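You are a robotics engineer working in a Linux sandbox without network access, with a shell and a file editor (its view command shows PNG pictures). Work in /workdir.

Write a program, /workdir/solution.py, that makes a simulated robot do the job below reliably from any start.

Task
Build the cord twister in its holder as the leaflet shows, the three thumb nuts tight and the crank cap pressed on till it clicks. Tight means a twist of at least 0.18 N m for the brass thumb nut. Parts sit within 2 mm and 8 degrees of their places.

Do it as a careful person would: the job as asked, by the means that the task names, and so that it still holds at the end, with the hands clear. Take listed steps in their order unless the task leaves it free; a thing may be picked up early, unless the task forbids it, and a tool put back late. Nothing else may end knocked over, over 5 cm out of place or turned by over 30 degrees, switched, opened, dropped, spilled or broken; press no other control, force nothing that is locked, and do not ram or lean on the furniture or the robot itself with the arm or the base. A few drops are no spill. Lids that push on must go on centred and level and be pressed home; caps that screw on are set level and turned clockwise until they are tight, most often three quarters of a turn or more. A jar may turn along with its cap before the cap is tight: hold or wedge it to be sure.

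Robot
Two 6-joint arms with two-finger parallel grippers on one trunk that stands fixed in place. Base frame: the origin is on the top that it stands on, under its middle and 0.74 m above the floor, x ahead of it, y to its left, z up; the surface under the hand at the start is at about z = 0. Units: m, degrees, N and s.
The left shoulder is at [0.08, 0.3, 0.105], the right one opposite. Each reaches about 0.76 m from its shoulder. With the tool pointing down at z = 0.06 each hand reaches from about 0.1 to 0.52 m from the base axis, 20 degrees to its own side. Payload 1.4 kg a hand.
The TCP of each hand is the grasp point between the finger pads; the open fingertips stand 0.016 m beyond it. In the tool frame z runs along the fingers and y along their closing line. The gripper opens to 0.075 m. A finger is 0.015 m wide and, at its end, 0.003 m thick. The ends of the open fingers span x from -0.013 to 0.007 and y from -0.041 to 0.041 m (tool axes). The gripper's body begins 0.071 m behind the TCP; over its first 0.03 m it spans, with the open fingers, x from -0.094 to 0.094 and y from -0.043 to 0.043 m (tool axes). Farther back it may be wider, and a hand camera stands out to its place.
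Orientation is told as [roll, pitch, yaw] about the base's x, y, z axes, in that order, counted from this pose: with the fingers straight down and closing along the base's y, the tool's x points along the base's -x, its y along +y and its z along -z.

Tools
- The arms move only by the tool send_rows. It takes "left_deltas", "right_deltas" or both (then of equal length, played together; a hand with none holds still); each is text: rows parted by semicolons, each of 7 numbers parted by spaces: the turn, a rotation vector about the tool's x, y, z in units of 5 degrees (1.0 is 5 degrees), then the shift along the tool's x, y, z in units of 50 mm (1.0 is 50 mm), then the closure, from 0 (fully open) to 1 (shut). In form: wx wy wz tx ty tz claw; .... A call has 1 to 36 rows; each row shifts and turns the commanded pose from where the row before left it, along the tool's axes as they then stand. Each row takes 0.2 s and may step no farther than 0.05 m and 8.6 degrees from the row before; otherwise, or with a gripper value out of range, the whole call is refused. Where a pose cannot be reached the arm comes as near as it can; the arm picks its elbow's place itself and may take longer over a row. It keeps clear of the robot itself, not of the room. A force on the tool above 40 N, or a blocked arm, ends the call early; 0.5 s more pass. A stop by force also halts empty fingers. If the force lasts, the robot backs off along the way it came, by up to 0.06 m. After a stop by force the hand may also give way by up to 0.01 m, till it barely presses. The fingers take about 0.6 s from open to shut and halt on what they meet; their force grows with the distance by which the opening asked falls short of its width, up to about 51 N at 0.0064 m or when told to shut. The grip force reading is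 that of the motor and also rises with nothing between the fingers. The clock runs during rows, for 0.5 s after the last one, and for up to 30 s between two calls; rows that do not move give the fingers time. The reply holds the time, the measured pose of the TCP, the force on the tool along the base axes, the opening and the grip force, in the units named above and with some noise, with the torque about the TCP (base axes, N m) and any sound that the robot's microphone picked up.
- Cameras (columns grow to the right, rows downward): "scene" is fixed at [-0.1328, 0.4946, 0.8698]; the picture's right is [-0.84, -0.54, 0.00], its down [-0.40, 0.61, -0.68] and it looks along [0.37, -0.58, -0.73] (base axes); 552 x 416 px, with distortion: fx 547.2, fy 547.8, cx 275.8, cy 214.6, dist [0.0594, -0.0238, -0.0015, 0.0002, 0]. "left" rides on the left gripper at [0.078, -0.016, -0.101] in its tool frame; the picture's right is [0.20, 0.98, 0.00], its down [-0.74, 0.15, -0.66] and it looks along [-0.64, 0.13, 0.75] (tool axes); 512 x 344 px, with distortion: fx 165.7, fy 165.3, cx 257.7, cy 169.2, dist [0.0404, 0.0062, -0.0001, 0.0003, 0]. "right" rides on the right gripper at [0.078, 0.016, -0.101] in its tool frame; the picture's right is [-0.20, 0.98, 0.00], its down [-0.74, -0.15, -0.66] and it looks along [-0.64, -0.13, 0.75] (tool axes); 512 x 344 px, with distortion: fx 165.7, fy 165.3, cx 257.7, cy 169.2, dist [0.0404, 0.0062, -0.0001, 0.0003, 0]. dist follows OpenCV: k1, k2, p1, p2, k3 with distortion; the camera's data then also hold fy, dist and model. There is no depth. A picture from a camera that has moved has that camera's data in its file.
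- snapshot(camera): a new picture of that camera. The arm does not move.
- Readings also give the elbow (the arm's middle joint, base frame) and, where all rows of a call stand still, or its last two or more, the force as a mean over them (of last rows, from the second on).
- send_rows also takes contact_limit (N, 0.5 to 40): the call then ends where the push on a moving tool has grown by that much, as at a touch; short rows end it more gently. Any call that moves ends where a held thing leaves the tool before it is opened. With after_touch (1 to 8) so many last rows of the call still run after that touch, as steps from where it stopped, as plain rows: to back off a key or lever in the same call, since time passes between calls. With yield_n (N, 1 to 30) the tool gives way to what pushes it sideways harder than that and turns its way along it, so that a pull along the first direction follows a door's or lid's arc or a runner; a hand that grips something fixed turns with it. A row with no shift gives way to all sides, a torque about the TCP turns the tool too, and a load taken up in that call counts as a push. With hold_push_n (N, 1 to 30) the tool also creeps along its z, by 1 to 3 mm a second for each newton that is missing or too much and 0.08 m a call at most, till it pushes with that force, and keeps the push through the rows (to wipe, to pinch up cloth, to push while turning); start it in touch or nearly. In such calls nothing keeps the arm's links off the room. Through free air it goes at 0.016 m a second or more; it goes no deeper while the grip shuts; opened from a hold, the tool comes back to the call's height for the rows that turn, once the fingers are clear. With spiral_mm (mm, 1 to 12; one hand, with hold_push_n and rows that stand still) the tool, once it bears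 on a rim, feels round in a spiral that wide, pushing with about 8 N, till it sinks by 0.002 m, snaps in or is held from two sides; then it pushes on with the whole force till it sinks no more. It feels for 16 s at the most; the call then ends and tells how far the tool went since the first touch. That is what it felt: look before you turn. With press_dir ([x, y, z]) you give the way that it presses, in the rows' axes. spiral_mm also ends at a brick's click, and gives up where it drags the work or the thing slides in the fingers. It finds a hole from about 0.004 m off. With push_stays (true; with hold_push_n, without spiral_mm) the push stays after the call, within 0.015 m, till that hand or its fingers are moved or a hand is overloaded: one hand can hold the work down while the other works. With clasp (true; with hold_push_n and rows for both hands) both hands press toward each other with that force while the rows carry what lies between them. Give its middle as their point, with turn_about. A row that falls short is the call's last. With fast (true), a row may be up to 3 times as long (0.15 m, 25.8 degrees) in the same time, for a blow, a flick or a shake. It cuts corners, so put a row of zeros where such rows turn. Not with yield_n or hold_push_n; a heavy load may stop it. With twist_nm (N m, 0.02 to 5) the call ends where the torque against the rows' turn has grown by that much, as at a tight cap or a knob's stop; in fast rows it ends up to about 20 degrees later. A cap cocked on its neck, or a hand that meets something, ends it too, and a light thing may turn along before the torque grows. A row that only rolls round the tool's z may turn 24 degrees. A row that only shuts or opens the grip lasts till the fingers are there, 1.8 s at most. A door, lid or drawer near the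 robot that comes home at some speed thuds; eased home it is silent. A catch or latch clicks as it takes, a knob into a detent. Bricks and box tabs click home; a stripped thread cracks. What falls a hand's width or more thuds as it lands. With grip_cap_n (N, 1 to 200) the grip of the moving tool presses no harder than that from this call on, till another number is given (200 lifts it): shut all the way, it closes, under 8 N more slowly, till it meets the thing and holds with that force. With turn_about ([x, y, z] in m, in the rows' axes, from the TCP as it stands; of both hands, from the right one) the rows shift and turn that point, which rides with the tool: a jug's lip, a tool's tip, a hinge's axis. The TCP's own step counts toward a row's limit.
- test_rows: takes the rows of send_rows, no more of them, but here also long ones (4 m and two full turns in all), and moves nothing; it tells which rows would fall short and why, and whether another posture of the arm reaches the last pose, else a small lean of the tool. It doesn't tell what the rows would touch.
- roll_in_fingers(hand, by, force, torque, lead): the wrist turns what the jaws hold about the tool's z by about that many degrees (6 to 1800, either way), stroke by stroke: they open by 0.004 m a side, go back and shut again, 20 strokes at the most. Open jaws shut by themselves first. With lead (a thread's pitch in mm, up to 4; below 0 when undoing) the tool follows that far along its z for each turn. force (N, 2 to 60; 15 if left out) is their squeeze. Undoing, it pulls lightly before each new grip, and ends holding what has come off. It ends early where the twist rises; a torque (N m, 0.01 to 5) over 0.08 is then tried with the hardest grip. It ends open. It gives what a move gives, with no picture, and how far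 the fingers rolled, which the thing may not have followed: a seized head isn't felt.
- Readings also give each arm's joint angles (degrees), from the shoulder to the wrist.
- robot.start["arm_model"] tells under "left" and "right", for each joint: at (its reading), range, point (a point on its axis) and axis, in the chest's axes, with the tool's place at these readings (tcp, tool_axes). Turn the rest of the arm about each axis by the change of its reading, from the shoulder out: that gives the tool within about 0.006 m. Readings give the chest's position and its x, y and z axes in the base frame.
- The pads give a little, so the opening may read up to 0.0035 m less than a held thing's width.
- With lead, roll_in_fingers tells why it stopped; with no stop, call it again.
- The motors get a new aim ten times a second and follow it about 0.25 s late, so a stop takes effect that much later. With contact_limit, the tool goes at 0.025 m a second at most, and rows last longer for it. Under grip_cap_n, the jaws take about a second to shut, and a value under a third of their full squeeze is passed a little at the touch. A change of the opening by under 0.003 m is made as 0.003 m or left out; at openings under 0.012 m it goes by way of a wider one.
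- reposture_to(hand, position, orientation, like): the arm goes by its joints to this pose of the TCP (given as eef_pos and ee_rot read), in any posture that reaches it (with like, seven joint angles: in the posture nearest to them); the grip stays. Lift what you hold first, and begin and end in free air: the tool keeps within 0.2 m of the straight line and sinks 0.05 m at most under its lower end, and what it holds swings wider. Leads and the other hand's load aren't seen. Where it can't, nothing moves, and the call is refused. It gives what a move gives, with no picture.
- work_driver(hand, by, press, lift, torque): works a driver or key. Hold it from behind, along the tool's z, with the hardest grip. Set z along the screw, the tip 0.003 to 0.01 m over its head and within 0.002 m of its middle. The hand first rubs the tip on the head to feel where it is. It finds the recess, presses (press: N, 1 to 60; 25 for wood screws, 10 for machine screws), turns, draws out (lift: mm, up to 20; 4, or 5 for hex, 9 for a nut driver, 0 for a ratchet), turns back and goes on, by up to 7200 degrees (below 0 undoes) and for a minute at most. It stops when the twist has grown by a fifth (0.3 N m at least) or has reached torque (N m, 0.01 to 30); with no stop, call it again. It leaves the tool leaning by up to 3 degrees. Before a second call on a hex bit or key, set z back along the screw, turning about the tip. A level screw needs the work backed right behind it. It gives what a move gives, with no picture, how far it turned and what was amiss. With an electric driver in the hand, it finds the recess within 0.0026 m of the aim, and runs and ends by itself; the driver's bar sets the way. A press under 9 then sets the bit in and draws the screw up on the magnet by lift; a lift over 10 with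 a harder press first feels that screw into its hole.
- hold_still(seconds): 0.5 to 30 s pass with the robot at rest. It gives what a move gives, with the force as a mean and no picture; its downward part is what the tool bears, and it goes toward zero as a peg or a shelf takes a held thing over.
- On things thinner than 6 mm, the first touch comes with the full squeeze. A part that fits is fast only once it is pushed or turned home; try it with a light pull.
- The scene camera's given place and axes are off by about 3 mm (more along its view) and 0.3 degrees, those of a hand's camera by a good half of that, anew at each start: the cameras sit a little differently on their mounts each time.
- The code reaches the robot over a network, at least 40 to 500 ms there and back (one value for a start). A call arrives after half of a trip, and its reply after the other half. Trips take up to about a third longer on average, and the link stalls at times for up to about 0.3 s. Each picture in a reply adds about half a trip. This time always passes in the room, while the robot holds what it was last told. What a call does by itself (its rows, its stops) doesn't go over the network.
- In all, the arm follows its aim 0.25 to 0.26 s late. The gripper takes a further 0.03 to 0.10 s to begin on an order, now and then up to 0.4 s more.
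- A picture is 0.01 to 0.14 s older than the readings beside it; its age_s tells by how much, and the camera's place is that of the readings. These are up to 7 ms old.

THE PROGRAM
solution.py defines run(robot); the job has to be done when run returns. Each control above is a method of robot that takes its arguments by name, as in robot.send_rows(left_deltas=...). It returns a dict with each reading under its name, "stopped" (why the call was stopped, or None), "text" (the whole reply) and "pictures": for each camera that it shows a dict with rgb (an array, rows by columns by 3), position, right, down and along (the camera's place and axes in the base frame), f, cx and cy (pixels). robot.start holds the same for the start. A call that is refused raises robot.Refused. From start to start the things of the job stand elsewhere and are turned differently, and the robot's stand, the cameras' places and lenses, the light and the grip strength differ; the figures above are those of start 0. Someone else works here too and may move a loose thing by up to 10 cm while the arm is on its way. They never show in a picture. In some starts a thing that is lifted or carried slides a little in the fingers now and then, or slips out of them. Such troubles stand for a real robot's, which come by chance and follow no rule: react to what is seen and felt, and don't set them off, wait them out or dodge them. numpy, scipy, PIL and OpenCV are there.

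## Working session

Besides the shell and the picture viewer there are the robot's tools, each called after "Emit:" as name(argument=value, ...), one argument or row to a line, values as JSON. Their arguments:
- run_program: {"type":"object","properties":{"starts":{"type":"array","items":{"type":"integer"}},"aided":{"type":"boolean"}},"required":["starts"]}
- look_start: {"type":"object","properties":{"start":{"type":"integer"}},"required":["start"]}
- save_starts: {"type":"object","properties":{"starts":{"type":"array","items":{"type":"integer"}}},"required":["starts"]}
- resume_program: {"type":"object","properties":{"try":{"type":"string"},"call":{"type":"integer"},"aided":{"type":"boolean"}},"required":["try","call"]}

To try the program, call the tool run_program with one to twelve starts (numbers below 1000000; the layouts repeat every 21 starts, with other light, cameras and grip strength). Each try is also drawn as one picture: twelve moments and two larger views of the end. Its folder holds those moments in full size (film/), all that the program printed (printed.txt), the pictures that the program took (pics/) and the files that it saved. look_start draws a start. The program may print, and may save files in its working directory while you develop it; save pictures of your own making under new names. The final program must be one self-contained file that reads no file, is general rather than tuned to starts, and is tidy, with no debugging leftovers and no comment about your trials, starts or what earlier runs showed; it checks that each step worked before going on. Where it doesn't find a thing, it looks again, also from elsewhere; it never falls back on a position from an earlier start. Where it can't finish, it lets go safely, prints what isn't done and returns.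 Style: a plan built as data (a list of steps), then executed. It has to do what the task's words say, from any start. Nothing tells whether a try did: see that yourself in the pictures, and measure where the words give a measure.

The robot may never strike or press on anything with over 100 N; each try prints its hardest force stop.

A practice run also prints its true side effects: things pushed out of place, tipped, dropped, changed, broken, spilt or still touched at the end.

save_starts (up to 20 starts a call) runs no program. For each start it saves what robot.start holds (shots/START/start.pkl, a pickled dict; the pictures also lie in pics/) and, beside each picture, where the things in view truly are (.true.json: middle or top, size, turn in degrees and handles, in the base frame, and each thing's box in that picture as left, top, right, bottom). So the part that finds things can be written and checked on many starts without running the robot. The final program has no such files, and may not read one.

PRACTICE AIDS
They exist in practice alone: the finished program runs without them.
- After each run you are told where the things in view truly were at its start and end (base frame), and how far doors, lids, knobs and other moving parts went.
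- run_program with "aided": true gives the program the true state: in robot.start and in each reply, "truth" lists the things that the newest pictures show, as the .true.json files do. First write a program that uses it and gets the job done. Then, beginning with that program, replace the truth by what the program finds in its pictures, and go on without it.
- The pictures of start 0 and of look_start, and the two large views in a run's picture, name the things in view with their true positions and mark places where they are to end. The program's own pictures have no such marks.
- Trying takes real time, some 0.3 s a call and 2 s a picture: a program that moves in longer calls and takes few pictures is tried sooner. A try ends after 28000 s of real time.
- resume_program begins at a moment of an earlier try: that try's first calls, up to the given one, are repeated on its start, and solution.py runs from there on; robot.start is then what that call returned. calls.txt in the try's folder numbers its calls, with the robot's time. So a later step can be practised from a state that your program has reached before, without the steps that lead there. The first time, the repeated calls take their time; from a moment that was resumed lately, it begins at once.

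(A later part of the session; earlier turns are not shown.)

```bash
cd /workdir; cat src/n_work.py
```

```text
# ---------------------------------------------------------------- handling one part

FINE = (2.5, 1.6, 1, 0.7, 0.5)
PRESENT = 0.35
NUT_TURNS, MOST_TURNS = 6.2, 12
CRANK_PLAY = 5 * DEG
TIGHT = 0.31  # as read: the twist asked for, the wrist's friction, and a margin


class Stuck(Trouble):
    """A held part did not go into its seat."""


def realigned(kind, old, new):
    """A part's new frame, spun like the old one if its spin cannot be seen."""
    if not kind.round:
        return new
    if new[:3, 2] @ old[:3, 2] < 0:
        new = new @ pose(TOOL_DOWN, kind.height * UP)
    return pose(shortest_turn(old[:3, 2], new[:3, 2]) @ old[:3, :3], new[:3, 3])


class Handling:
    """One arm bringing one part to a goal frame. Heights and misses are in mm from that goal."""

    def __init__(self, bench, move):
        self.bench, self.move, self.arm, self.part, self.kind = bench, move, move.arm, move.part, move.part.kind
        self.hand, self.goal = move.hand, move.goal
        self.offset, self.doubt, self.retreat = np.zeros(3), np.eye(3), None

    @property
    def around(self):
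        return self.bench.solids(self.part)

    @property
    def frame(self):
        """Where the held part is, by the joints and by what the last picture added to them."""
        return shifted(self.arm.tool, self.offset) @ inverse(self.hand)

    @property
    def holding(self):
        return self.arm.opening > min(self.move.grip.width / 3, 5) * MM

    @property
    def load(self):
        return Cloud(place(inverse(self.hand), self.kind.points))

    @property
    def spin(self):
        """How far the hand is turned from the goal; clockwise it may be over half a turn."""
        return wrap(yaw_of(self.frame) - yaw_of(self.goal) + 2) - 2

    def tool_at(self, height, spin=0.0):
        return shifted(self.goal @ flat_pose(0, 0, spin) @ self.hand, height * MM * UP)

    def reach(self):
        arm, move = self.arm, self.move
        if arm.opening > move.opening + 2 * MM:
            arm.set_jaws(move.opening)
        before = shifted(move.start @ move.hand, move.way_in)
        self.bench.go(arm, arm.joints(before))
        if norm(difference(arm.tool, before)[:3]) > 4 * MM:
            arm.settle(before, 2.5 * MM, tries=2)
        if arm.opening < move.opening - 2 * MM:
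            arm.set_jaws(move.opening)

    def grasp(self):
        """Goes to the part, makes sure that it is still there, and closes on it."""
        arm, kind, move, part, bench = self.arm, self.kind, self.move, self.part, self.bench
        self.reach()
        view = bench.look(arm)
        doubt = spread((2, 2, 0.3), (0.3, 0.3, 3) if abs(part.frame[2, 2]) > 0.999 else 1.5)
        frame = realigned(kind, move.start, fit_edges(kind, part.frame, [view], self.around, FINE, doubt)[0])
        if not (part.confirmed or part.seated) and colour_overlap(kind, frame[None], [view], self.around)[0] < PRESENT:
            found = bench.inspect(part)
            if found:
                found.confirmed = norm(found.heart - part.heart) < 3 * MM
            raise Trouble(f"a {kind.name} was not seen where it had been")
        pick = frame @ move.hand
        self.retreat = shifted(pick, move.way_in)
        arm.glide(shifted(pick, 0.25 * move.way_in), 12 * MM)
        arm.settle(pick)
        arm.set_jaws(0, grip_cap_n=200)
        if not -5.5 * MM < arm.opening - move.grip.width * MM < 2.5 * MM:
            raise Trouble(f"the fingers missed a {kind.name}")
        held = inverse(arm.tool) @ frame
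        held[:3, :3] = shortest_turn(held[:3, 2], held[:3, 2] * (1, 0, 1)) @ held[:3, :3]
        held[1, 3] -= place(held, np.array([move.grip.x, 0, np.mean(move.grip.z)]) * MM)[1]
        self.hand = inverse(held)

    def take(self):
        self.grasp()
        self.part.seated = self.arm.clicked = False
        self.arm.glide(shifted(self.arm.tool, self.move.way_up), 6 * MM)
        self.arm.held, self.retreat = self.part, None

    def sight(self):
        """A picture from the hand, tied to the paddle if that is in its holder."""
        arm, bench = self.arm, self.bench
        view = bench.look(arm)
        if bench.paddle.seated:
            marks = [part for part in bench.parts if part.seated and part.kind in (COVER, SPACER) and part is not self.part]
            register(view, bench.origin, marks, np.r_[self.around, self.kind.solids(self.frame)])
            self.offset = (view.pose @ inverse(arm.mount))[:3, 3] - arm.tool[:3, 3]
        return view

    def miss(self, look=True):
        if look:
            self.sight()
        return (self.frame[:3, 3] - self.goal[:3, 3]) / MM

    def measure(self):
        """Finds how the part sits in the fingers; it may have slid there."""
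        kind, view, tool = self.kind, self.sight(), shifted(self.arm.tool, self.offset)
        axes, upright = np.kron(np.eye(2), tool[:3, :3]), spread((0, 0, 1.5), (0, 0, 0 if kind.round else 1.5))
        firm, slid = (fit_edges(kind, self.frame, [view], self.around, tolerances, axes @ spread((play, 0.6, play), (0.7, 2.8, 0.7)) @ axes.T + upright)
                      for play, tolerances in ((1, FINE), (4, (6, 4) + FINE)))
        frame, _, doubt = slid if slid[1] > firm[1] + 0.12 else firm
        frame = realigned(kind, self.frame, frame)
        lever = np.c_[np.eye(3), np.cross(np.eye(3), frame[:3, 3] - place(frame, kind.heart)).T] / MM
        self.hand, self.doubt = inverse(frame) @ tool, lever @ doubt @ lever.T
        return view

    def carry(self, rise, strict=True):
        """Brings the part over its goal and measures it there."""
        arm = self.arm
        self.bench.go(arm, arm.joints(self.tool_at(rise)), self.load)
        if not self.holding:
            raise Trouble(f"a {self.kind.name} has left the fingers")
        self.measure()
        if strict and arm.clearance(np.nan_to_num(arm.joints(self.tool_at(0))), self.around)[0] < -1.5 * MM:
            raise Trouble(f"a {self.kind.name} has slid too far in the fingers")
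        arm.trim = 0.8 * (arm.true_pose(arm.told_joints(arm.command))[:3, 3] - arm.tool[:3, 3]) - self.offset

    def hold_aside(self):
        """Holds the part level and high on the arm's own side."""
        arm, draw = self.arm, self.bench.random.uniform
        frames = pose(axis_turn(2, draw(-2, 2, 600)), arm.foot + draw((0.1, -0.35, 0.03), (0.4, 0.35, 0.15), (600, 3)))
        q = arm.joints(frames[arm.sign * (self.goal[1, 3] - frames[:, 1, 3]) > 0.34] @ self.hand)
        q = q[arm.slack(q) > 8 * DEG]
        q = q[arm.clearance(q, self.bench.obstacles(arm), load=self.load) > 25 * MM]
        if not len(q):
            raise Trouble(f"there is no room to hold the {self.kind.name}")
        self.bench.go(arm, q[arm.effort(q).argmin()], self.load)
        self.part.frame = self.frame

    def hover(self, *heights, look=True):
        """Comes down over the goal in steps, making up for the joints' sag and friction at each."""
        for height in heights:
            self.arm.glide(self.tool_at(height), 4 * MM, rest=1)
            self.arm.trim = self.arm.trim - 0.7 * (self.miss(look) - height * UP) * MM

    def aim(self, height, force=0.0, spin=0.0, aside=(0, 0, 0)):
        return self.arm.aim(shifted(self.tool_at(height, spin), np.multiply(aside, MM)), -force * UP, inverse(self.hand)[:3, 3])

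    def press(self, height, force=0.0):
        goal = self.aim(height, force)
        self.arm.move([*between(self.arm.command, goal, 2.5 * MM), goal, goal])

    def arc(self, start, end, height, force, step):
        """The poses that turn the hand about the goal's axis."""
        return [self.aim(height, force, spin) for spin in np.linspace(start, end, 1 + max(1, math.ceil(abs(end - start) / step)))[1:]]

    def sweep(self, start, end, height, force=0.0, step=3 * DEG):
        self.arm.move(self.arc(start, end, height, force, step))

    def stir(self, height, force, size):
        """Rubs the part round on what it has met."""
        ring = [self.aim(height, force, size * DEG * math.sin(1.5 * angle), size * heading(angle)) for angle in np.arange(17) * math.pi / 4]
        self.arm.move([*between(self.arm.command, ring[0], 2.5 * MM), *ring[1:], *[self.aim(height, force)] * 2])

    def feel_in(self, mouth, taps=20, reach=0.9):
        """Taps the part on the mouth of its seat, each time where it most likely fits, until it sinks in."""
        arm, random = self.arm, self.bench.random
        self.hover(mouth + 8, mouth + 5)
        errors = random.multivariate_normal(np.zeros(3), 1.5 * self.doubt + 0.3 * np.eye(3), 3000)
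        weights = np.ones(len(errors))
        for tap in range(taps):
            weights /= weights.sum()
            choices = -errors[random.choice(len(errors), 150, p=weights), :2]
            gaps = choices[:, None] + errors[:, :2]
            aim = np.r_[choices[(np.exp(-dot(gaps, gaps) / 2) @ weights).argmax()], -weights @ errors[:, 2]]
            rows = [self.aim(mouth + height, force, aside=aim) for height, force in
                    ((5, 0), (5, 0), (3.2, 0), (1.6, 0), (0, 0), (-0.6, 0.8), (-1.2, 1.6), (-1.8, 2.5), (-1.8, 2.5))]
            arm.move([*between(arm.command, rows[0], 4 * MM), *rows[1:]])
            miss = self.miss() - mouth * UP
            if miss[2] < aim[2] - 2.5:
                arm.move([self.aim(mouth - depth, 2, aside=(*miss[:2], aim[2])) for depth in (3.5, 5, 6.5, 6.5, 6.5)])
                miss = self.miss(False) - mouth * UP
                if miss[2] < aim[2] - 5:
                    self.hand = inverse(self.goal) @ shifted(self.tool_at(0), np.r_[miss[:2], aim[2]] * MM)
                    return
            if abs(miss[2] - aim[2]) > 2.5:
                errors = errors * 1.2 - (miss[2] - aim[2]) * UP
            weights *= 1 - 0.85 * ramp(norm((errors + miss)[:, :2]), reach + 0.4, reach - 0.4)
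            weights *= (np.exp(-(errors[:, 2] + miss[2]) ** 2) + 0.02) ** (0.2 if tap else 1)
            arm.trim = arm.trim + 0.5 * (aim - miss) * (1, 1, 0) * MM
        raise Stuck(f"a {self.kind.name} did not find its seat")

    def lower(self, end=0.0, force=2.0, step=10.0, steer=0.0):
        """Lowers the part in steps to a height and presses it there, stirring it wherever it sticks."""
        start = self.miss(False)[2]
        for height in np.linspace(start, end, 2 + int(max(start - end, 0) / step))[1:]:
            last = height == end
            self.press(height, force * last)
            for stirs in range(4):
                miss = self.miss(steer > 0 or last)
                self.arm.trim = self.arm.trim - steer * miss * (1, 1, 0) * MM
                if miss[2] < height + (2.5 if last and not stirs else 4):
                    break
                if stirs == 3:
                    raise Stuck(f"a {self.kind.name} stuck {miss[2]:.0f} mm over its seat")
                self.stir(height, force + stirs, 1 + stirs)

    def withdraw(self, rise):
        if norm(self.miss(False)[:2]) < 20 and self.miss(False)[2] < rise:
            self.arm.glide(shifted(self.arm.tool, (rise - self.miss(False)[2]) * MM * UP), 3 * MM)

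    def release(self):
        arm, tool = self.arm, self.arm.tool
        arm.trim = np.zeros(3)
        arm.glide(tool)
        arm.set_jaws(self.move.grip.width * MM + LET_GO)
        arm.held, self.part.frame, self.retreat = None, self.goal, shifted(tool, self.move.way_out)
        arm.glide(self.retreat)
        self.retreat = None

    def confirm(self):
        """Checks by sight that the released part is at its goal."""
        self.hand = inverse(self.goal) @ shifted(self.arm.tool, self.offset)
        view = self.sight()
        frame = fit_edges(self.kind, self.goal, [view], self.around, FINE, spread((0.3, 0.3, 3), 0.5))[0]
        if abs(frame[2, 3] - self.goal[2, 3]) > 4 * MM or colour_overlap(self.kind, frame[None], [view], self.around)[0] < PRESENT:
            raise Trouble(f"a {self.kind.name} was not seen in its seat")
        self.part.seated = True

    def lay_down(self):
        """Puts the held part on the free spot that is its goal, and sees how it has come to lie."""
        self.carry(RELAY_RISE / MM, False)
        self.hover(6, look=False)
        room = self.arm.clearance(np.nan_to_num(self.arm.joints(self.tool_at(0))), self.around)[0]
        self.arm.glide(self.tool_at(max(-0.5, -room / MM)), 3 * MM, rest=1)
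        self.release()
        part, view = self.part, self.bench.look(self.arm)
        frame = fit_edges(self.kind, self.goal, [view], self.around, (4,) + FINE, spread((4, 4, 0.5), (3, 3, 8)))[0]
        found = appraised(self.kind, realigned(self.kind, self.goal, frame), [view], self.around, FINE, spread(0.5, 1))
        part.frame, part.confirmed = realigned(self.kind, self.goal, found.frame), False
        part.inspected = found.score > SURE and norm(part.heart - place(self.goal, self.kind.heart)) < 5 * MM
        part.score = found.score if part.inspected else LIKELY

    def abandon(self):
        """Empties the hand after a trouble, and leaves the part to be looked at again."""
        arm, part, bench = self.arm, self.part, self.bench
        bench.failed_grasps.append(self.move.start @ self.move.hand)
        if arm.held:
            arm.set_jaws(0)
        if arm.held and self.kind is CAP and arm.clicked:
            self.release()
        elif arm.held and self.holding:
            self.withdraw(60 if self.kind in (SPACER, COVER, PINION) else 30)
            frames = np.concatenate([like_frames(self.kind, frame, 2) for frame in bench.resting_places(part, (0,))])
            holds = Holds(arm, self.kind, frames, self.around, RELAY_RISE, choices=(self.hand[None], np.array([self.move.grip]), np.zeros(1)))
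            holds.costs += 4 * (0 not in self.kind.rests) * (frames[:, 2, 2] > 0.99)
            move = best_move(part, [holds], [holds])
            self.goal = move.goal if move else self.move.start
            self.move = replace(self.move, way_out=move.way_out if move else self.move.way_in)
            return self.lay_down()
        elif arm.held:
            arm.held, part.frame = None, self.goal if norm(self.miss(False)[:2]) < 10 else at_rest(self.kind, self.frame, self.around)
            arm.glide(shifted(arm.tool, 10 * MM * UP))
        elif self.retreat is not None:
            arm.set_jaws(max(self.move.opening, arm.opening + LET_GO))
            retreat, self.retreat, arm.trim = pose(arm.tool[:3, :3], self.retreat[:3, 3]), None, np.zeros(3)
            arm.glide(retreat)
        if not part.seated:
            part.score, part.inspected, part.confirmed = LIKELY, False, False

    # how each kind of part is brought home

    def slip_in(self, seat):
        self.feel_in(seat.mouth)
        self.lower(force=seat.force)

    def slide_in(self, seat):
        """Sets the paddle down nose first, and rocks it up to the holder's front lips and then its handle down into the fork."""
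        arm, level = self.arm, self.goal
        nose, (ahead, left) = np.array([34, 0, 50]) * MM, level[:3, :2].T

        def frame(tip, back, aside=0.0, swing=0.0):
            tipped = turned_about(level @ flat_pose(0, 0, swing * DEG), place(level, nose), tip * DEG * left)
            return shifted(tipped, (aside * left - back * ahead) * MM)

        def aim(onward, down, bearing, *stance):
            return arm.aim(frame(*stance) @ self.hand, onward * ahead - down * UP, place(inverse(self.hand), nose * (bearing, 1, 1)))

        self.goal = frame(5.5, 7)
        try:
            self.hover(15, 9, 4, look=False)
        finally:
            self.goal = level
        waves, shares = np.sin(np.arange(1, 37) * math.pi / 6), np.minimum(np.arange(1, 37) / 12, 1)
        arm.move([aim(0, 2 * share, 1, 5.5, 7, 4 * wave * share) for wave, share in zip(waves[:24], shares)])
        for force in (3, 4.5, 6):
            arm.move([aim(force * share, 1.5, 1, 5.5, 7 - 7 * share, 3 * wave) for wave, share in zip(waves[:24], shares)])
            arm.move([aim(force - 0.5, 3, 1 - 2 * share, 5.5 - 5.5 * share, 0, 0, (3 + force) * wave) for wave, share in zip(waves, shares)])
            arm.move([aim(1, 3, -1, 0, 0, 0, 3 * wave) for wave in waves[:12]] + [aim(0, 2, -1, 0, 0)] * 2)
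            if arm.tool[2, 3] < self.tool_at(2.2)[2, 3]:
                return
        raise Stuck("the paddle did not sink into its holder")

    def steer_down(self, seat):
        self.hover(seat.mouth + 10, seat.mouth + 7, seat.mouth + 4)
        self.lower(force=seat.force, step=3.5, steer=0.4)

    def mesh_in(self, seat):
        """Turns the drive gear's teeth to the gaps of the pinions', and tries round about that until it sinks."""
        view, goal = self.sight(), self.goal
        wanted = 7.5 * DEG - self.bench.pinion_phase / 2 + yaw_of(self.bench.origin)
        spin = wrap(wanted - yaw_of(goal) - tooth_phase(DRIVE, self.frame, [view], self.around)[0], 15 * DEG)
        for tried, offset in enumerate((0, -2, 2, 0, -4, 4, -1, 1, -6, 6)):
            self.goal = shifted(goal @ flat_pose(0, 0, spin + offset * DEG), min(tried, 2) * 0.6 * MM * heading(2.4 * tried))
            self.hover(*(seat.mouth + np.array([14, 10, 6.5, 3])))
            self.press(seat.mouth - 1, 1.5)
            if self.miss()[2] > seat.mouth - 3:
                self.stir(seat.mouth - 1, 2.5, 1.5)
            if self.miss(False)[2] < seat.mouth - 3:
                return self.lower(force=seat.force)
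        raise Stuck("the drive gear did not mesh")

    def turn_in(self, seat):
        """Sets the crank on the shaft and turns it to and fro until it drops on the square."""
        arm = self.arm
        self.feel_in(seat.mouth)
        self.lower(11, 2)

        def cost(end):
            tools = np.array([self.tool_at(6, spin) for spin in np.linspace(0, end, 8)])
            return (awkwardness(arm, tools) + tightness(arm.clearance(np.nan_to_num(arm.joints(tools)), self.around) + MM)).max()

        end = min((seat.sweep * DEG, -seat.sweep * DEG), key=cost)
        if cost(end) == np.inf:
            raise Trouble("there is no room to turn the crank")
        height, spin = self.miss(False)[2], 0.0
        for stage in np.abs((np.arange(1, 31) + 5) % 10 - 5):
            if self.miss(False)[2] < 7:
                break
            self.sweep(spin, end * stage / 5, height, 3)
            spin = end * stage / 5
        self.sweep(spin, -2 * CRANK_PLAY, self.miss(False)[2], 1, 4 * DEG)
        self.sweep(-2 * CRANK_PLAY, CRANK_PLAY, self.miss(False)[2], 1)
        self.lower(force=seat.force)

    def click_on(self, seat):
        try:
            self.feel_in(seat.mouth, 25, 0.6)
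            self.lower(1.5, 3)
        except Stuck:
            if not self.arm.clicked:
                raise
        for force in (6, 9, 13, 17, 21):
            self.press(0, force)
            if self.arm.clicked:
                return self.press(0, force + 2)
        raise Stuck("the cap did not click")

    def screw_down(self, stroke):
        """Runs a nut down its stud with a light grip, then turns it with a firm one until it is found tight twice running."""
        arm, part = self.arm, self.part
        self.reach()
        self.sight()
        self.retreat, arm.trim = self.tool_at(20), arm.trim - self.offset
        self.hover(20, 8, 3, 0, look=False)
        tight = 0
        while tight < 2:
            if part.turns > MOST_TURNS:
                raise Unfinished("a thumb nut did not get tight")
            left = (NUT_TURNS - part.turns) * 2 * math.pi
            with self.gripping(14 if left > 20 * DEG else 46):
                if left > 20 * DEG:
                    part.turns += min(stroke, left) / (2 * math.pi)
                    arm.move(self.arc(0, -min(stroke, left), 0, 1, 21 * DEG), fast=True)
                else:
                    part.turns += 0.25
                    tight = tight + 1 if self.tighten(min(stroke, 75 * DEG) if tight else stroke) else 0
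        self.release()

    @contextlib.contextmanager
    def gripping(self, squeeze):
        """Lets go of a nut, turns the hand back and grips the nut in the middle of the fingers, to turn it about its own axis."""
        arm, across = self.arm, self.tool_at(0)[:3, 1]
        for _ in range(4):
            back = [arm.told_pose(arm.q), NUT_OPENING, *self.arc(self.spin, 0, 0, 0, 21 * DEG)]
            arm.move([*back, self.aim(0), self.aim(0), 0.0], fast=True, grip_cap_n=squeeze)
            miss = self.miss(False) * MM
            miss -= across * (miss @ across)
            arm.trim = arm.trim - 0.6 * miss
            if norm(miss) < 3 * MM:
                break
        if norm(miss) > 5 * MM or not 20 * MM < arm.opening < 30 * MM:
            raise Trouble("the fingers missed a thumb nut")
        trim, arm.trim, self.hand = arm.trim, -self.offset, inverse(self.goal) @ shifted(self.tool_at(0), miss)
        yield
        arm.trim, self.hand = trim, self.move.hand

    def tighten(self, stroke):
        """Turns a nut on with a grip that slips before the thread would strip. Tells whether it was tight."""
        twists, spin = [], 0.0
        while spin < stroke - 4 * DEG and norm(self.miss(False)) < 7:
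            spin += (8 if len(twists) > 3 and max(twists[-3:]) < TIGHT / 2 else 4) * DEG
            self.arm.move([self.aim(0, 0, -min(spin, stroke))] * 2)
            twists.append(self.arm.twist)
            if sum(twist > TIGHT for twist in twists[-6:]) >= 3:
                return True
        return False
```

```bash
cd /workdir; cat src/p_job.py
```

```text
# ---------------------------------------------------------------- the job

@dataclass(frozen=True)
class Seat:
    """Where a part belongs (mm, in the holder's frame), how far over that it first meets its mate, and how it gets home."""

    kind: Kind
    at: tuple
    z: float
    mouth: float
    method: callable
    force: float = 2
    yaws: tuple = tuple(range(0, 360, 15))
    headroom: float = 10
    sweep: float = 0

    @property
    def rise(self):
        return self.mouth + self.headroom

    def frames(self, origin):
        return origin @ pose(axis_turn(2, np.radians(self.yaws)), np.array([*self.at, self.z]) * MM)

    def has(self, part, origin):
        frames = self.frames(origin)
        if part.kind is self.kind and part.kind.either_way_up:
            part.frame = realigned(part.kind, frames[0], part.frame)
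        steps = np.abs(difference(part.frame, frames))
        upright = tilt_of(part.frame) < 8 * DEG if part.kind.round else steps[:, 3:].max(1).min() < (2 if part.kind is PADDLE else 8) * DEG
        return part.kind is self.kind and steps[0, :3].max() < 3.5 * MM and upright


class Job(Bench):
    """The steps of the job. Each one checks its result, and may be begun again after a trouble."""

    def __init__(self, robot):
        super().__init__(robot)
        self.handling, self.lifted, self.pinion_phase, self.last_try = None, None, 0.0, (None, None)

    def begin(self, move):
        self.handling = Handling(self, move)
        return self.handling

    def recover(self):
        if self.handling:
            self.handling.abandon()
        self.handling = None

    def find_parts(self):
        self.search(self.views)
        if self.missing():
            self.search(self.look_around(place(self.origin, (-0.04, 0, 0.03)), 0.15, (50, 75), *[(22, 45)] * 3))

    def find_the_rest(self):
        self.seek(KINDS)

    def make_sure(self, kinds):
        """Looks closely at the loose parts that were seen poorly or lie oddly, and seeks those that are gone."""
        for searches in range(4):
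            for part in self.loose():
                odd = np.abs(tilt_of(part.frame) / DEG - np.array(part.kind.rests)).min() > 6
                if part.kind in kinds and part in self.parts and not part.inspected and (odd or part.score < SURE or part.kind is CAP):
                    self.inspect(part)
            lacking = [kind for kind in kinds if not self.loose(kind)]
            if self.last_seen:
                self.seek_near()
            elif lacking and searches < 3:
                self.seek(lacking)
            else:
                break

    def near_holder(self):
        return [part for part in self.loose() if norm((part.heart - self.origin[:3, 3])[:2]) < 0.12 + part.kind.size]

    def grasp_cost(self, part, *without, extra=(), arms=None):
        """How hard a part is to take, if some others were gone or some more solids were there."""
        things = [other.solids for other in self.parts if other is not part and other not in without]
        return Planner(self, part, np.array(sum(things, [*self.room, *self.supports, *extra])), arms).grasp_cost()

    def locate_paddle(self):
        """Finds the paddle anew after it has been let go, and notes whether it sits in its holder."""
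        paddle = self.paddle
        views = self.look_around(paddle.heart, 0.16, (60, 88), (35, 60), (35, 60))
        guesses = paddle.frame, find_paddle(views, 9, 180)[0]
        fits = [fit_edges(PADDLE, guess, views, self.solids(paddle), (6, 4) + FINE, spread(6, 6)) for guess in guesses]
        paddle.frame = max(fits, key=lambda fit: fit[1])[0]
        step = np.abs(difference(paddle.frame, self.origin))
        if norm(step[:2]) < 3.5 * MM and step[2] < 2 * MM and norm(step[3:5]) < 1.5 * DEG and step[5] < 4 * DEG:
            self.origin = paddle.frame = flat_pose(*paddle.frame[:2, 3], yaw_of(paddle.frame))
            paddle.seated = True

    def paddle_lift(self, arms=None):
        planner = Planner(self, self.paddle, arms=arms)
        return best_move(self.paddle, planner.takes, planner.holds(self.origin[None], PADDLE_SEAT.rise * MM))

    def take_paddle(self, arms=None):
        """Lifts the paddle by its handle, unless a hand holds it already."""
        if self.lifted:
            self.lifted.arm.set_jaws(0)
        if self.lifted and not self.lifted.holding:
            self.lifted.abandon()
            self.lifted = None
        if not self.lifted:
            if not self.paddle.seated:
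                self.locate_paddle()
            self.paddle.confirmed, move = True, self.paddle_lift(arms) or self.paddle_lift()
            if not move:
                raise Trouble("the paddle cannot be lifted")
            self.begin(replace(move, way_up=PADDLE_SEAT.rise * MM * UP)).take()
            self.lifted, self.handling = self.handling, None

    def uncover(self, parts):
        """Has the paddle held aside by the hand that is less needed for some parts."""
        def cost(arm):
            lift = self.paddle_lift([arm])
            return (lift.cost if lift else 99) + sum(self.grasp_cost(part, self.paddle, arms=[self.other(arm)]) for part in parts)

        self.take_paddle(None if self.lifted else [min(self.arms, key=cost)])
        self.lifted.hold_aside()

    def lift_paddle(self):
        """Takes the paddle aside if a part is trapped under it, or may be hidden there."""
        trapped = [part for part in self.near_holder() if self.grasp_cost(part) > max(6, 3 + self.grasp_cost(part, self.paddle))]
        if self.paddle.seated and not self.missing() and not trapped:
            return
        self.uncover(trapped)
        self.parts = [part for part in self.parts if part.score >= LIKELY or part not in self.near_holder()]
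        views = self.look_around(place(self.origin, 20 * MM * UP), 0.17, (70, 88), *[(40, 70)] * 3)
        self.search(views)
        for part in self.near_holder():
            found = identify(part.kind.lead.colour, part.heart, views, self.solids(part))
            if found.score > SURE:
                self.parts.remove(part)
                self.admit(found)

    def clear_holder(self):
        """Moves away the parts that could hardly be taken from beside the finished twister."""
        twister = [*PADDLE.solids(self.origin), post(self.origin, 66, (DECK, 106)), post(self.origin, 8, (DECK, 135))]
        for _ in range(14):
            self.make_sure({part.kind for part in self.near_holder()})
            costs = {part: (self.grasp_cost(part), self.grasp_cost(part, extra=twister)) for part in self.near_holder()}
            hemmed = [part for part, (now, later) in costs.items() if later > max(4, now + 1.5) or (later > 12 and self.lifted)]
            if not hemmed:
                break
            part = min(hemmed, key=lambda part: costs[part][0])
            if self.lifted and costs[part][0] > 12 > 4 + self.grasp_cost(part, self.paddle, arms=[self.lifted.arm]):
                self.replace_paddle()
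                self.uncover([part])
            self.move_away(part)

    def replace_paddle(self):
        if self.paddle.seated:
            return
        self.take_paddle()
        self.lifted.withdraw(PADDLE_SEAT.rise)
        self.lifted.carry(PADDLE_SEAT.rise, False)
        self.lifted.slide_in(PADDLE_SEAT)
        self.lifted.release()
        self.lifted = None
        self.locate_paddle()
        if not self.paddle.seated:
            raise Trouble("the paddle does not sit in its holder")

    def relay(self, move):
        self.begin(move).take()
        self.handling.lay_down()
        self.handling, move.part.relays = None, move.part.relays + 1

    def move_away(self, part):
        move = Planner(self, part).towards(next(seat for seat in SEATS if seat.kind is part.kind), False)[0]
        if move:
            self.relay(move)
        else:
            self.shove(part)

    def shove(self, part):
        push = Planner(self, part).shove()
        if not push:
            raise Trouble(f"a {part.kind.name} cannot be reached where it lies")
        arm, (above, start, end, away), shift = push
        self.park(arm)
        arm.set_jaws(0)
        self.go(arm, arm.joints(above))
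        part.score, part.inspected, part.confirmed = LIKELY, False, False
        try:
            arm.settle(start, 1.5 * MM)
            arm.glide(end, 4 * MM)
            part.frame = shifted(part.frame, shift)
        finally:
            arm.glide(shifted(arm.tool, away[:3, 3] - end[:3, 3]))

    def make_room(self, part):
        """Takes away a neighbour that hems a part in, or else pushes the part itself."""
        for other in self.loose():
            near = other is not part and norm(other.heart - part.heart) < part.kind.size + other.kind.size + 50 * MM
            if near and self.grasp_cost(part, other) < min(8, self.grasp_cost(part) - 3) and self.grasp_cost(other) < 8:
                return self.move_away(other)
        self.shove(part)

    def may_be_home(self, kind):
        return kind is not CAP or any(arm.clicked for arm in self.arms)

    def filled(self, seat):
        """Looks from several sides whether a part has got into its seat in spite of a trouble, and notes it if so."""
        (tried, goal), self.last_try = self.last_try, (None, None)
        if tried is not seat or not self.may_be_home(seat.kind):
            return False
        kind, heart = seat.kind, place(goal, seat.kind.heart)
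        part = min(self.loose(kind), key=lambda part: norm(part.heart - heart), default=None)
        if not part or norm(part.heart - heart) > kind.size:
            part = Part(kind, goal)
        views, solids = [], self.solids(part)
        for elevations in ((50, 80), (28, 50), (28, 60)):
            views += self.look_at(heart, 0.09 + 1.2 * kind.size, elevations, views, part=part)
        for view in views:
            register(view, self.origin, [], np.r_[solids, kind.solids(goal)])
        frame, edges, _ = fit_edges(kind, goal, views, solids, FINE, spread((1, 1, 3), 2))
        overlap = colour_overlap(kind, frame[None], views, solids)[0]
        if overlap < PRESENT or (edges + overlap) / 2 < LIKELY or np.abs(frame - goal)[:3, 3].max() > 3.5 * MM:
            return False
        part.frame, part.score, part.seated = goal, 1, True
        if part not in self.parts:
            self.admit(part)
        return True

    def fit(self, seat):
        """Brings a loose part of the right kind into a seat, by way of the table if it has to be turned over."""
        if self.filled(seat):
            return
        for _ in range(6):
            self.make_sure([seat.kind])
            parts = sorted(self.loose(seat.kind), key=lambda part: -part.score)
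            if not parts:
                raise Unfinished(f"a {seat.kind.name} was not found")
            for part in parts:
                if self.may_be_home(seat.kind) and seat.has(part, self.origin):
                    part.frame, part.seated = min(seat.frames(self.origin), key=lambda frame: norm(difference(frame, part.frame))), True
                    return
            plans = (Planner(self, part).towards(seat) for part in parts)
            move, direct = next((plan for plan in plans if plan[0]), (None, False))
            if not move:
                self.make_room(parts[0])
            elif direct:
                self.begin(move).take()
                return self.bring_home(seat)
            else:
                self.relay(move)
        raise Trouble(f"no good hold was found for a {seat.kind.name}")

    def bring_home(self, seat):
        handling = self.handling
        self.last_try = seat, handling.goal
        for tries_left in (1, 0):
            try:
                handling.carry(seat.rise)
                seat.method(handling, seat)
                break
            except Stuck:
                if not tries_left:
                    raise
                handling.withdraw(seat.rise)
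        handling.release()
        handling.confirm()
        self.handling = None

    def align_pinions(self):
        """Turns the pinions till their teeth stand alike, so that the drive gear can mesh with all three."""
        pinions = [part for part in self.parts if part.kind is PINION]
        for _ in range(6):
            views = self.look_at(place(self.origin, 77 * MM * UP), 0.12, (78, 90))
            for view in views:
                register(view, self.origin, [], self.solids())
            if not views:
                continue
            phases = np.array([tooth_phase(PINION, pose(self.origin[:3, :3], part.frame[:3, 3]), views, self.solids(part))[0] for part in pinions])
            middle = min(phases, key=lambda phase: np.abs(wrap(phases - phase, 30 * DEG)).sum())
            offsets = wrap(phases - middle, 30 * DEG)
            if np.ptp(offsets) < 7 * DEG:
                self.pinion_phase = middle + (offsets.max() + offsets.min()) / 2
                return
            worst = np.abs(offsets).argmax()
            self.spin(pinions[worst], np.delete(offsets, worst).mean() - offsets[worst])
        raise Trouble("the pinions' teeth could not be aligned")

    def spin(self, part, angle):
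        planner = Planner(self, part)
        for holds in planner.takes:
            holds.costs += awkwardness(holds.arm, holds.frames @ flat_pose(0, 0, 1.5 * angle) @ holds.hands[:, None])
            holds.costs[holds.grips != part.kind.grips[1]] = np.inf
        move = planner.pick_up()
        if not move:
            raise Trouble(f"a {part.kind.name} cannot be turned")
        handling = self.begin(move)
        handling.grasp()
        first = handling.spin
        handling.sweep(0, angle, 0)
        handling.sweep(angle, 2 * angle + first - handling.spin, 0)
        handling.release()
        self.handling = None

    def fit_drive(self, seat):
        if self.filled(seat):
            return
        self.make_sure([DRIVE])
        if all(norm((part.heart - self.origin[:3, 3])[:2]) > DECK_RADIUS * MM for part in self.loose(DRIVE)):
            self.align_pinions()
        self.fit(seat)

    def tighten(self, seat):
        frame = seat.frames(self.origin)[0]
        part = min((part for part in self.parts if part.kind is NUT), key=lambda part: norm(part.heart - frame[:3, 3]))
        part.frame = frame
        move, stroke = max((widest_stroke(arm, part, self.solids(part)) for arm in self.arms), key=lambda choice: choice[1])
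        if stroke < 60 * DEG:
            raise Unfinished("there is no room to turn a thumb nut")
        self.begin(move).screw_down(stroke)
        self.handling.confirm()
        self.handling = None

    def stand_clear(self):
        for arm in self.arms:
            self.park(arm)

    def give_up(self):
        """Puts down what the hands hold and takes them away, as far as that can be done."""
        for action in (self.recover, self.recover, *[self.replace_paddle] * bool(self.lifted), self.stand_clear):
            with contextlib.suppress(Trouble, Unfinished, ValueError):
                action()


@dataclass(frozen=True)
class Step:
    name: str
    action: callable
    seat: Seat = None


PADDLE_SEAT = Seat(PADDLE, (0, 0), 0, 9, Handling.slide_in, yaws=(0,), headroom=16)
BUSH_SEATS = [Seat(BUSH, tuple(at), 51, 8, Handling.slip_in, force=8) for at in BUSH_HOLES]
PINION_SEATS = [Seat(PINION, tuple(at), 31.5, 36, Handling.slip_in, yaws=tuple(range(0, 360, 30))) for at in BUSH_HOLES]
DRIVE_SEAT = Seat(DRIVE, (0, 0), 51, 9, Handling.mesh_in, force=3, headroom=23)
SPACER_SEATS = [Seat(SPACER, tuple(at), DECK, 47, Handling.slip_in) for at in STUDS]
COVER_SEAT = Seat(COVER, (0, 0), 87, 44, Handling.steer_down, force=3, yaws=(0, 120, 240), headroom=12)
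NUT_STARTS = [Seat(NUT, tuple(at), 97.5, 8.5, Handling.slip_in) for at in STUDS]
NUT_SEATS = [replace(seat, z=92) for seat in NUT_STARTS]
CRANK_SEAT = Seat(CRANK, (0, 0), 110, 21, Handling.turn_in, force=4, yaws=(-90,), headroom=12, sweep=100)
CAP_SEAT = Seat(CAP, (0, 0), 122, 9, Handling.click_on)
SEATS = (*BUSH_SEATS, *PINION_SEATS, DRIVE_SEAT, *SPACER_SEATS, COVER_SEAT, *NUT_STARTS, CRANK_SEAT, CAP_SEAT)

PLAN = (
    Step("survey the table", Job.survey),
    Step("find the parts", Job.find_parts),
    Step("lift the paddle off parts under it", Job.lift_paddle),
    Step("clear the holder", Job.clear_holder),
    Step("paddle in its holder", Job.replace_paddle),
    Step("find the other parts", Job.find_the_rest),
    *(Step(f"bush {k + 1}", Job.fit, seat) for k, seat in enumerate(BUSH_SEATS)),
    *(Step(f"pinion {k + 1}", Job.fit, seat) for k, seat in enumerate(PINION_SEATS)),
    Step("drive gear", Job.fit_drive, DRIVE_SEAT),
    *(Step(f"spacer {k + 1}", Job.fit, seat) for k, seat in enumerate(SPACER_SEATS)),
    Step("cover", Job.fit, COVER_SEAT),
    *(Step(f"thumb nut {k + 1} on its stud", Job.fit, seat) for k, seat in enumerate(NUT_STARTS)),
    *(Step(f"thumb nut {k + 1} tight", Job.tighten, seat) for k, seat in enumerate(NUT_SEATS)),
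    Step("crank", Job.fit, CRANK_SEAT),
    Step("crank cap", Job.fit, CAP_SEAT),
    Step("hands clear", Job.stand_clear),
)
TRIES = 8


def carry_out(job, step):
    for _ in range(TRIES):
        try:
            job.recover()
            return step.action(job, step.seat) if step.seat else step.action(job)
        except (Trouble, ValueError) as trouble:
            print(f"{step.name}: {trouble}")
    raise Unfinished("it went wrong too often")


def run(robot):
    job = Job(robot)
    for done, step in enumerate(PLAN):
        try:
            carry_out(job, step)
        except Unfinished as reason:
            job.give_up()
            print(f"Stopped at '{step.name}': {reason}. Not done: " + ", ".join(left.name for left in PLAN[done:-1]) + ".")
            return
    print("The cord twister is built.")
```

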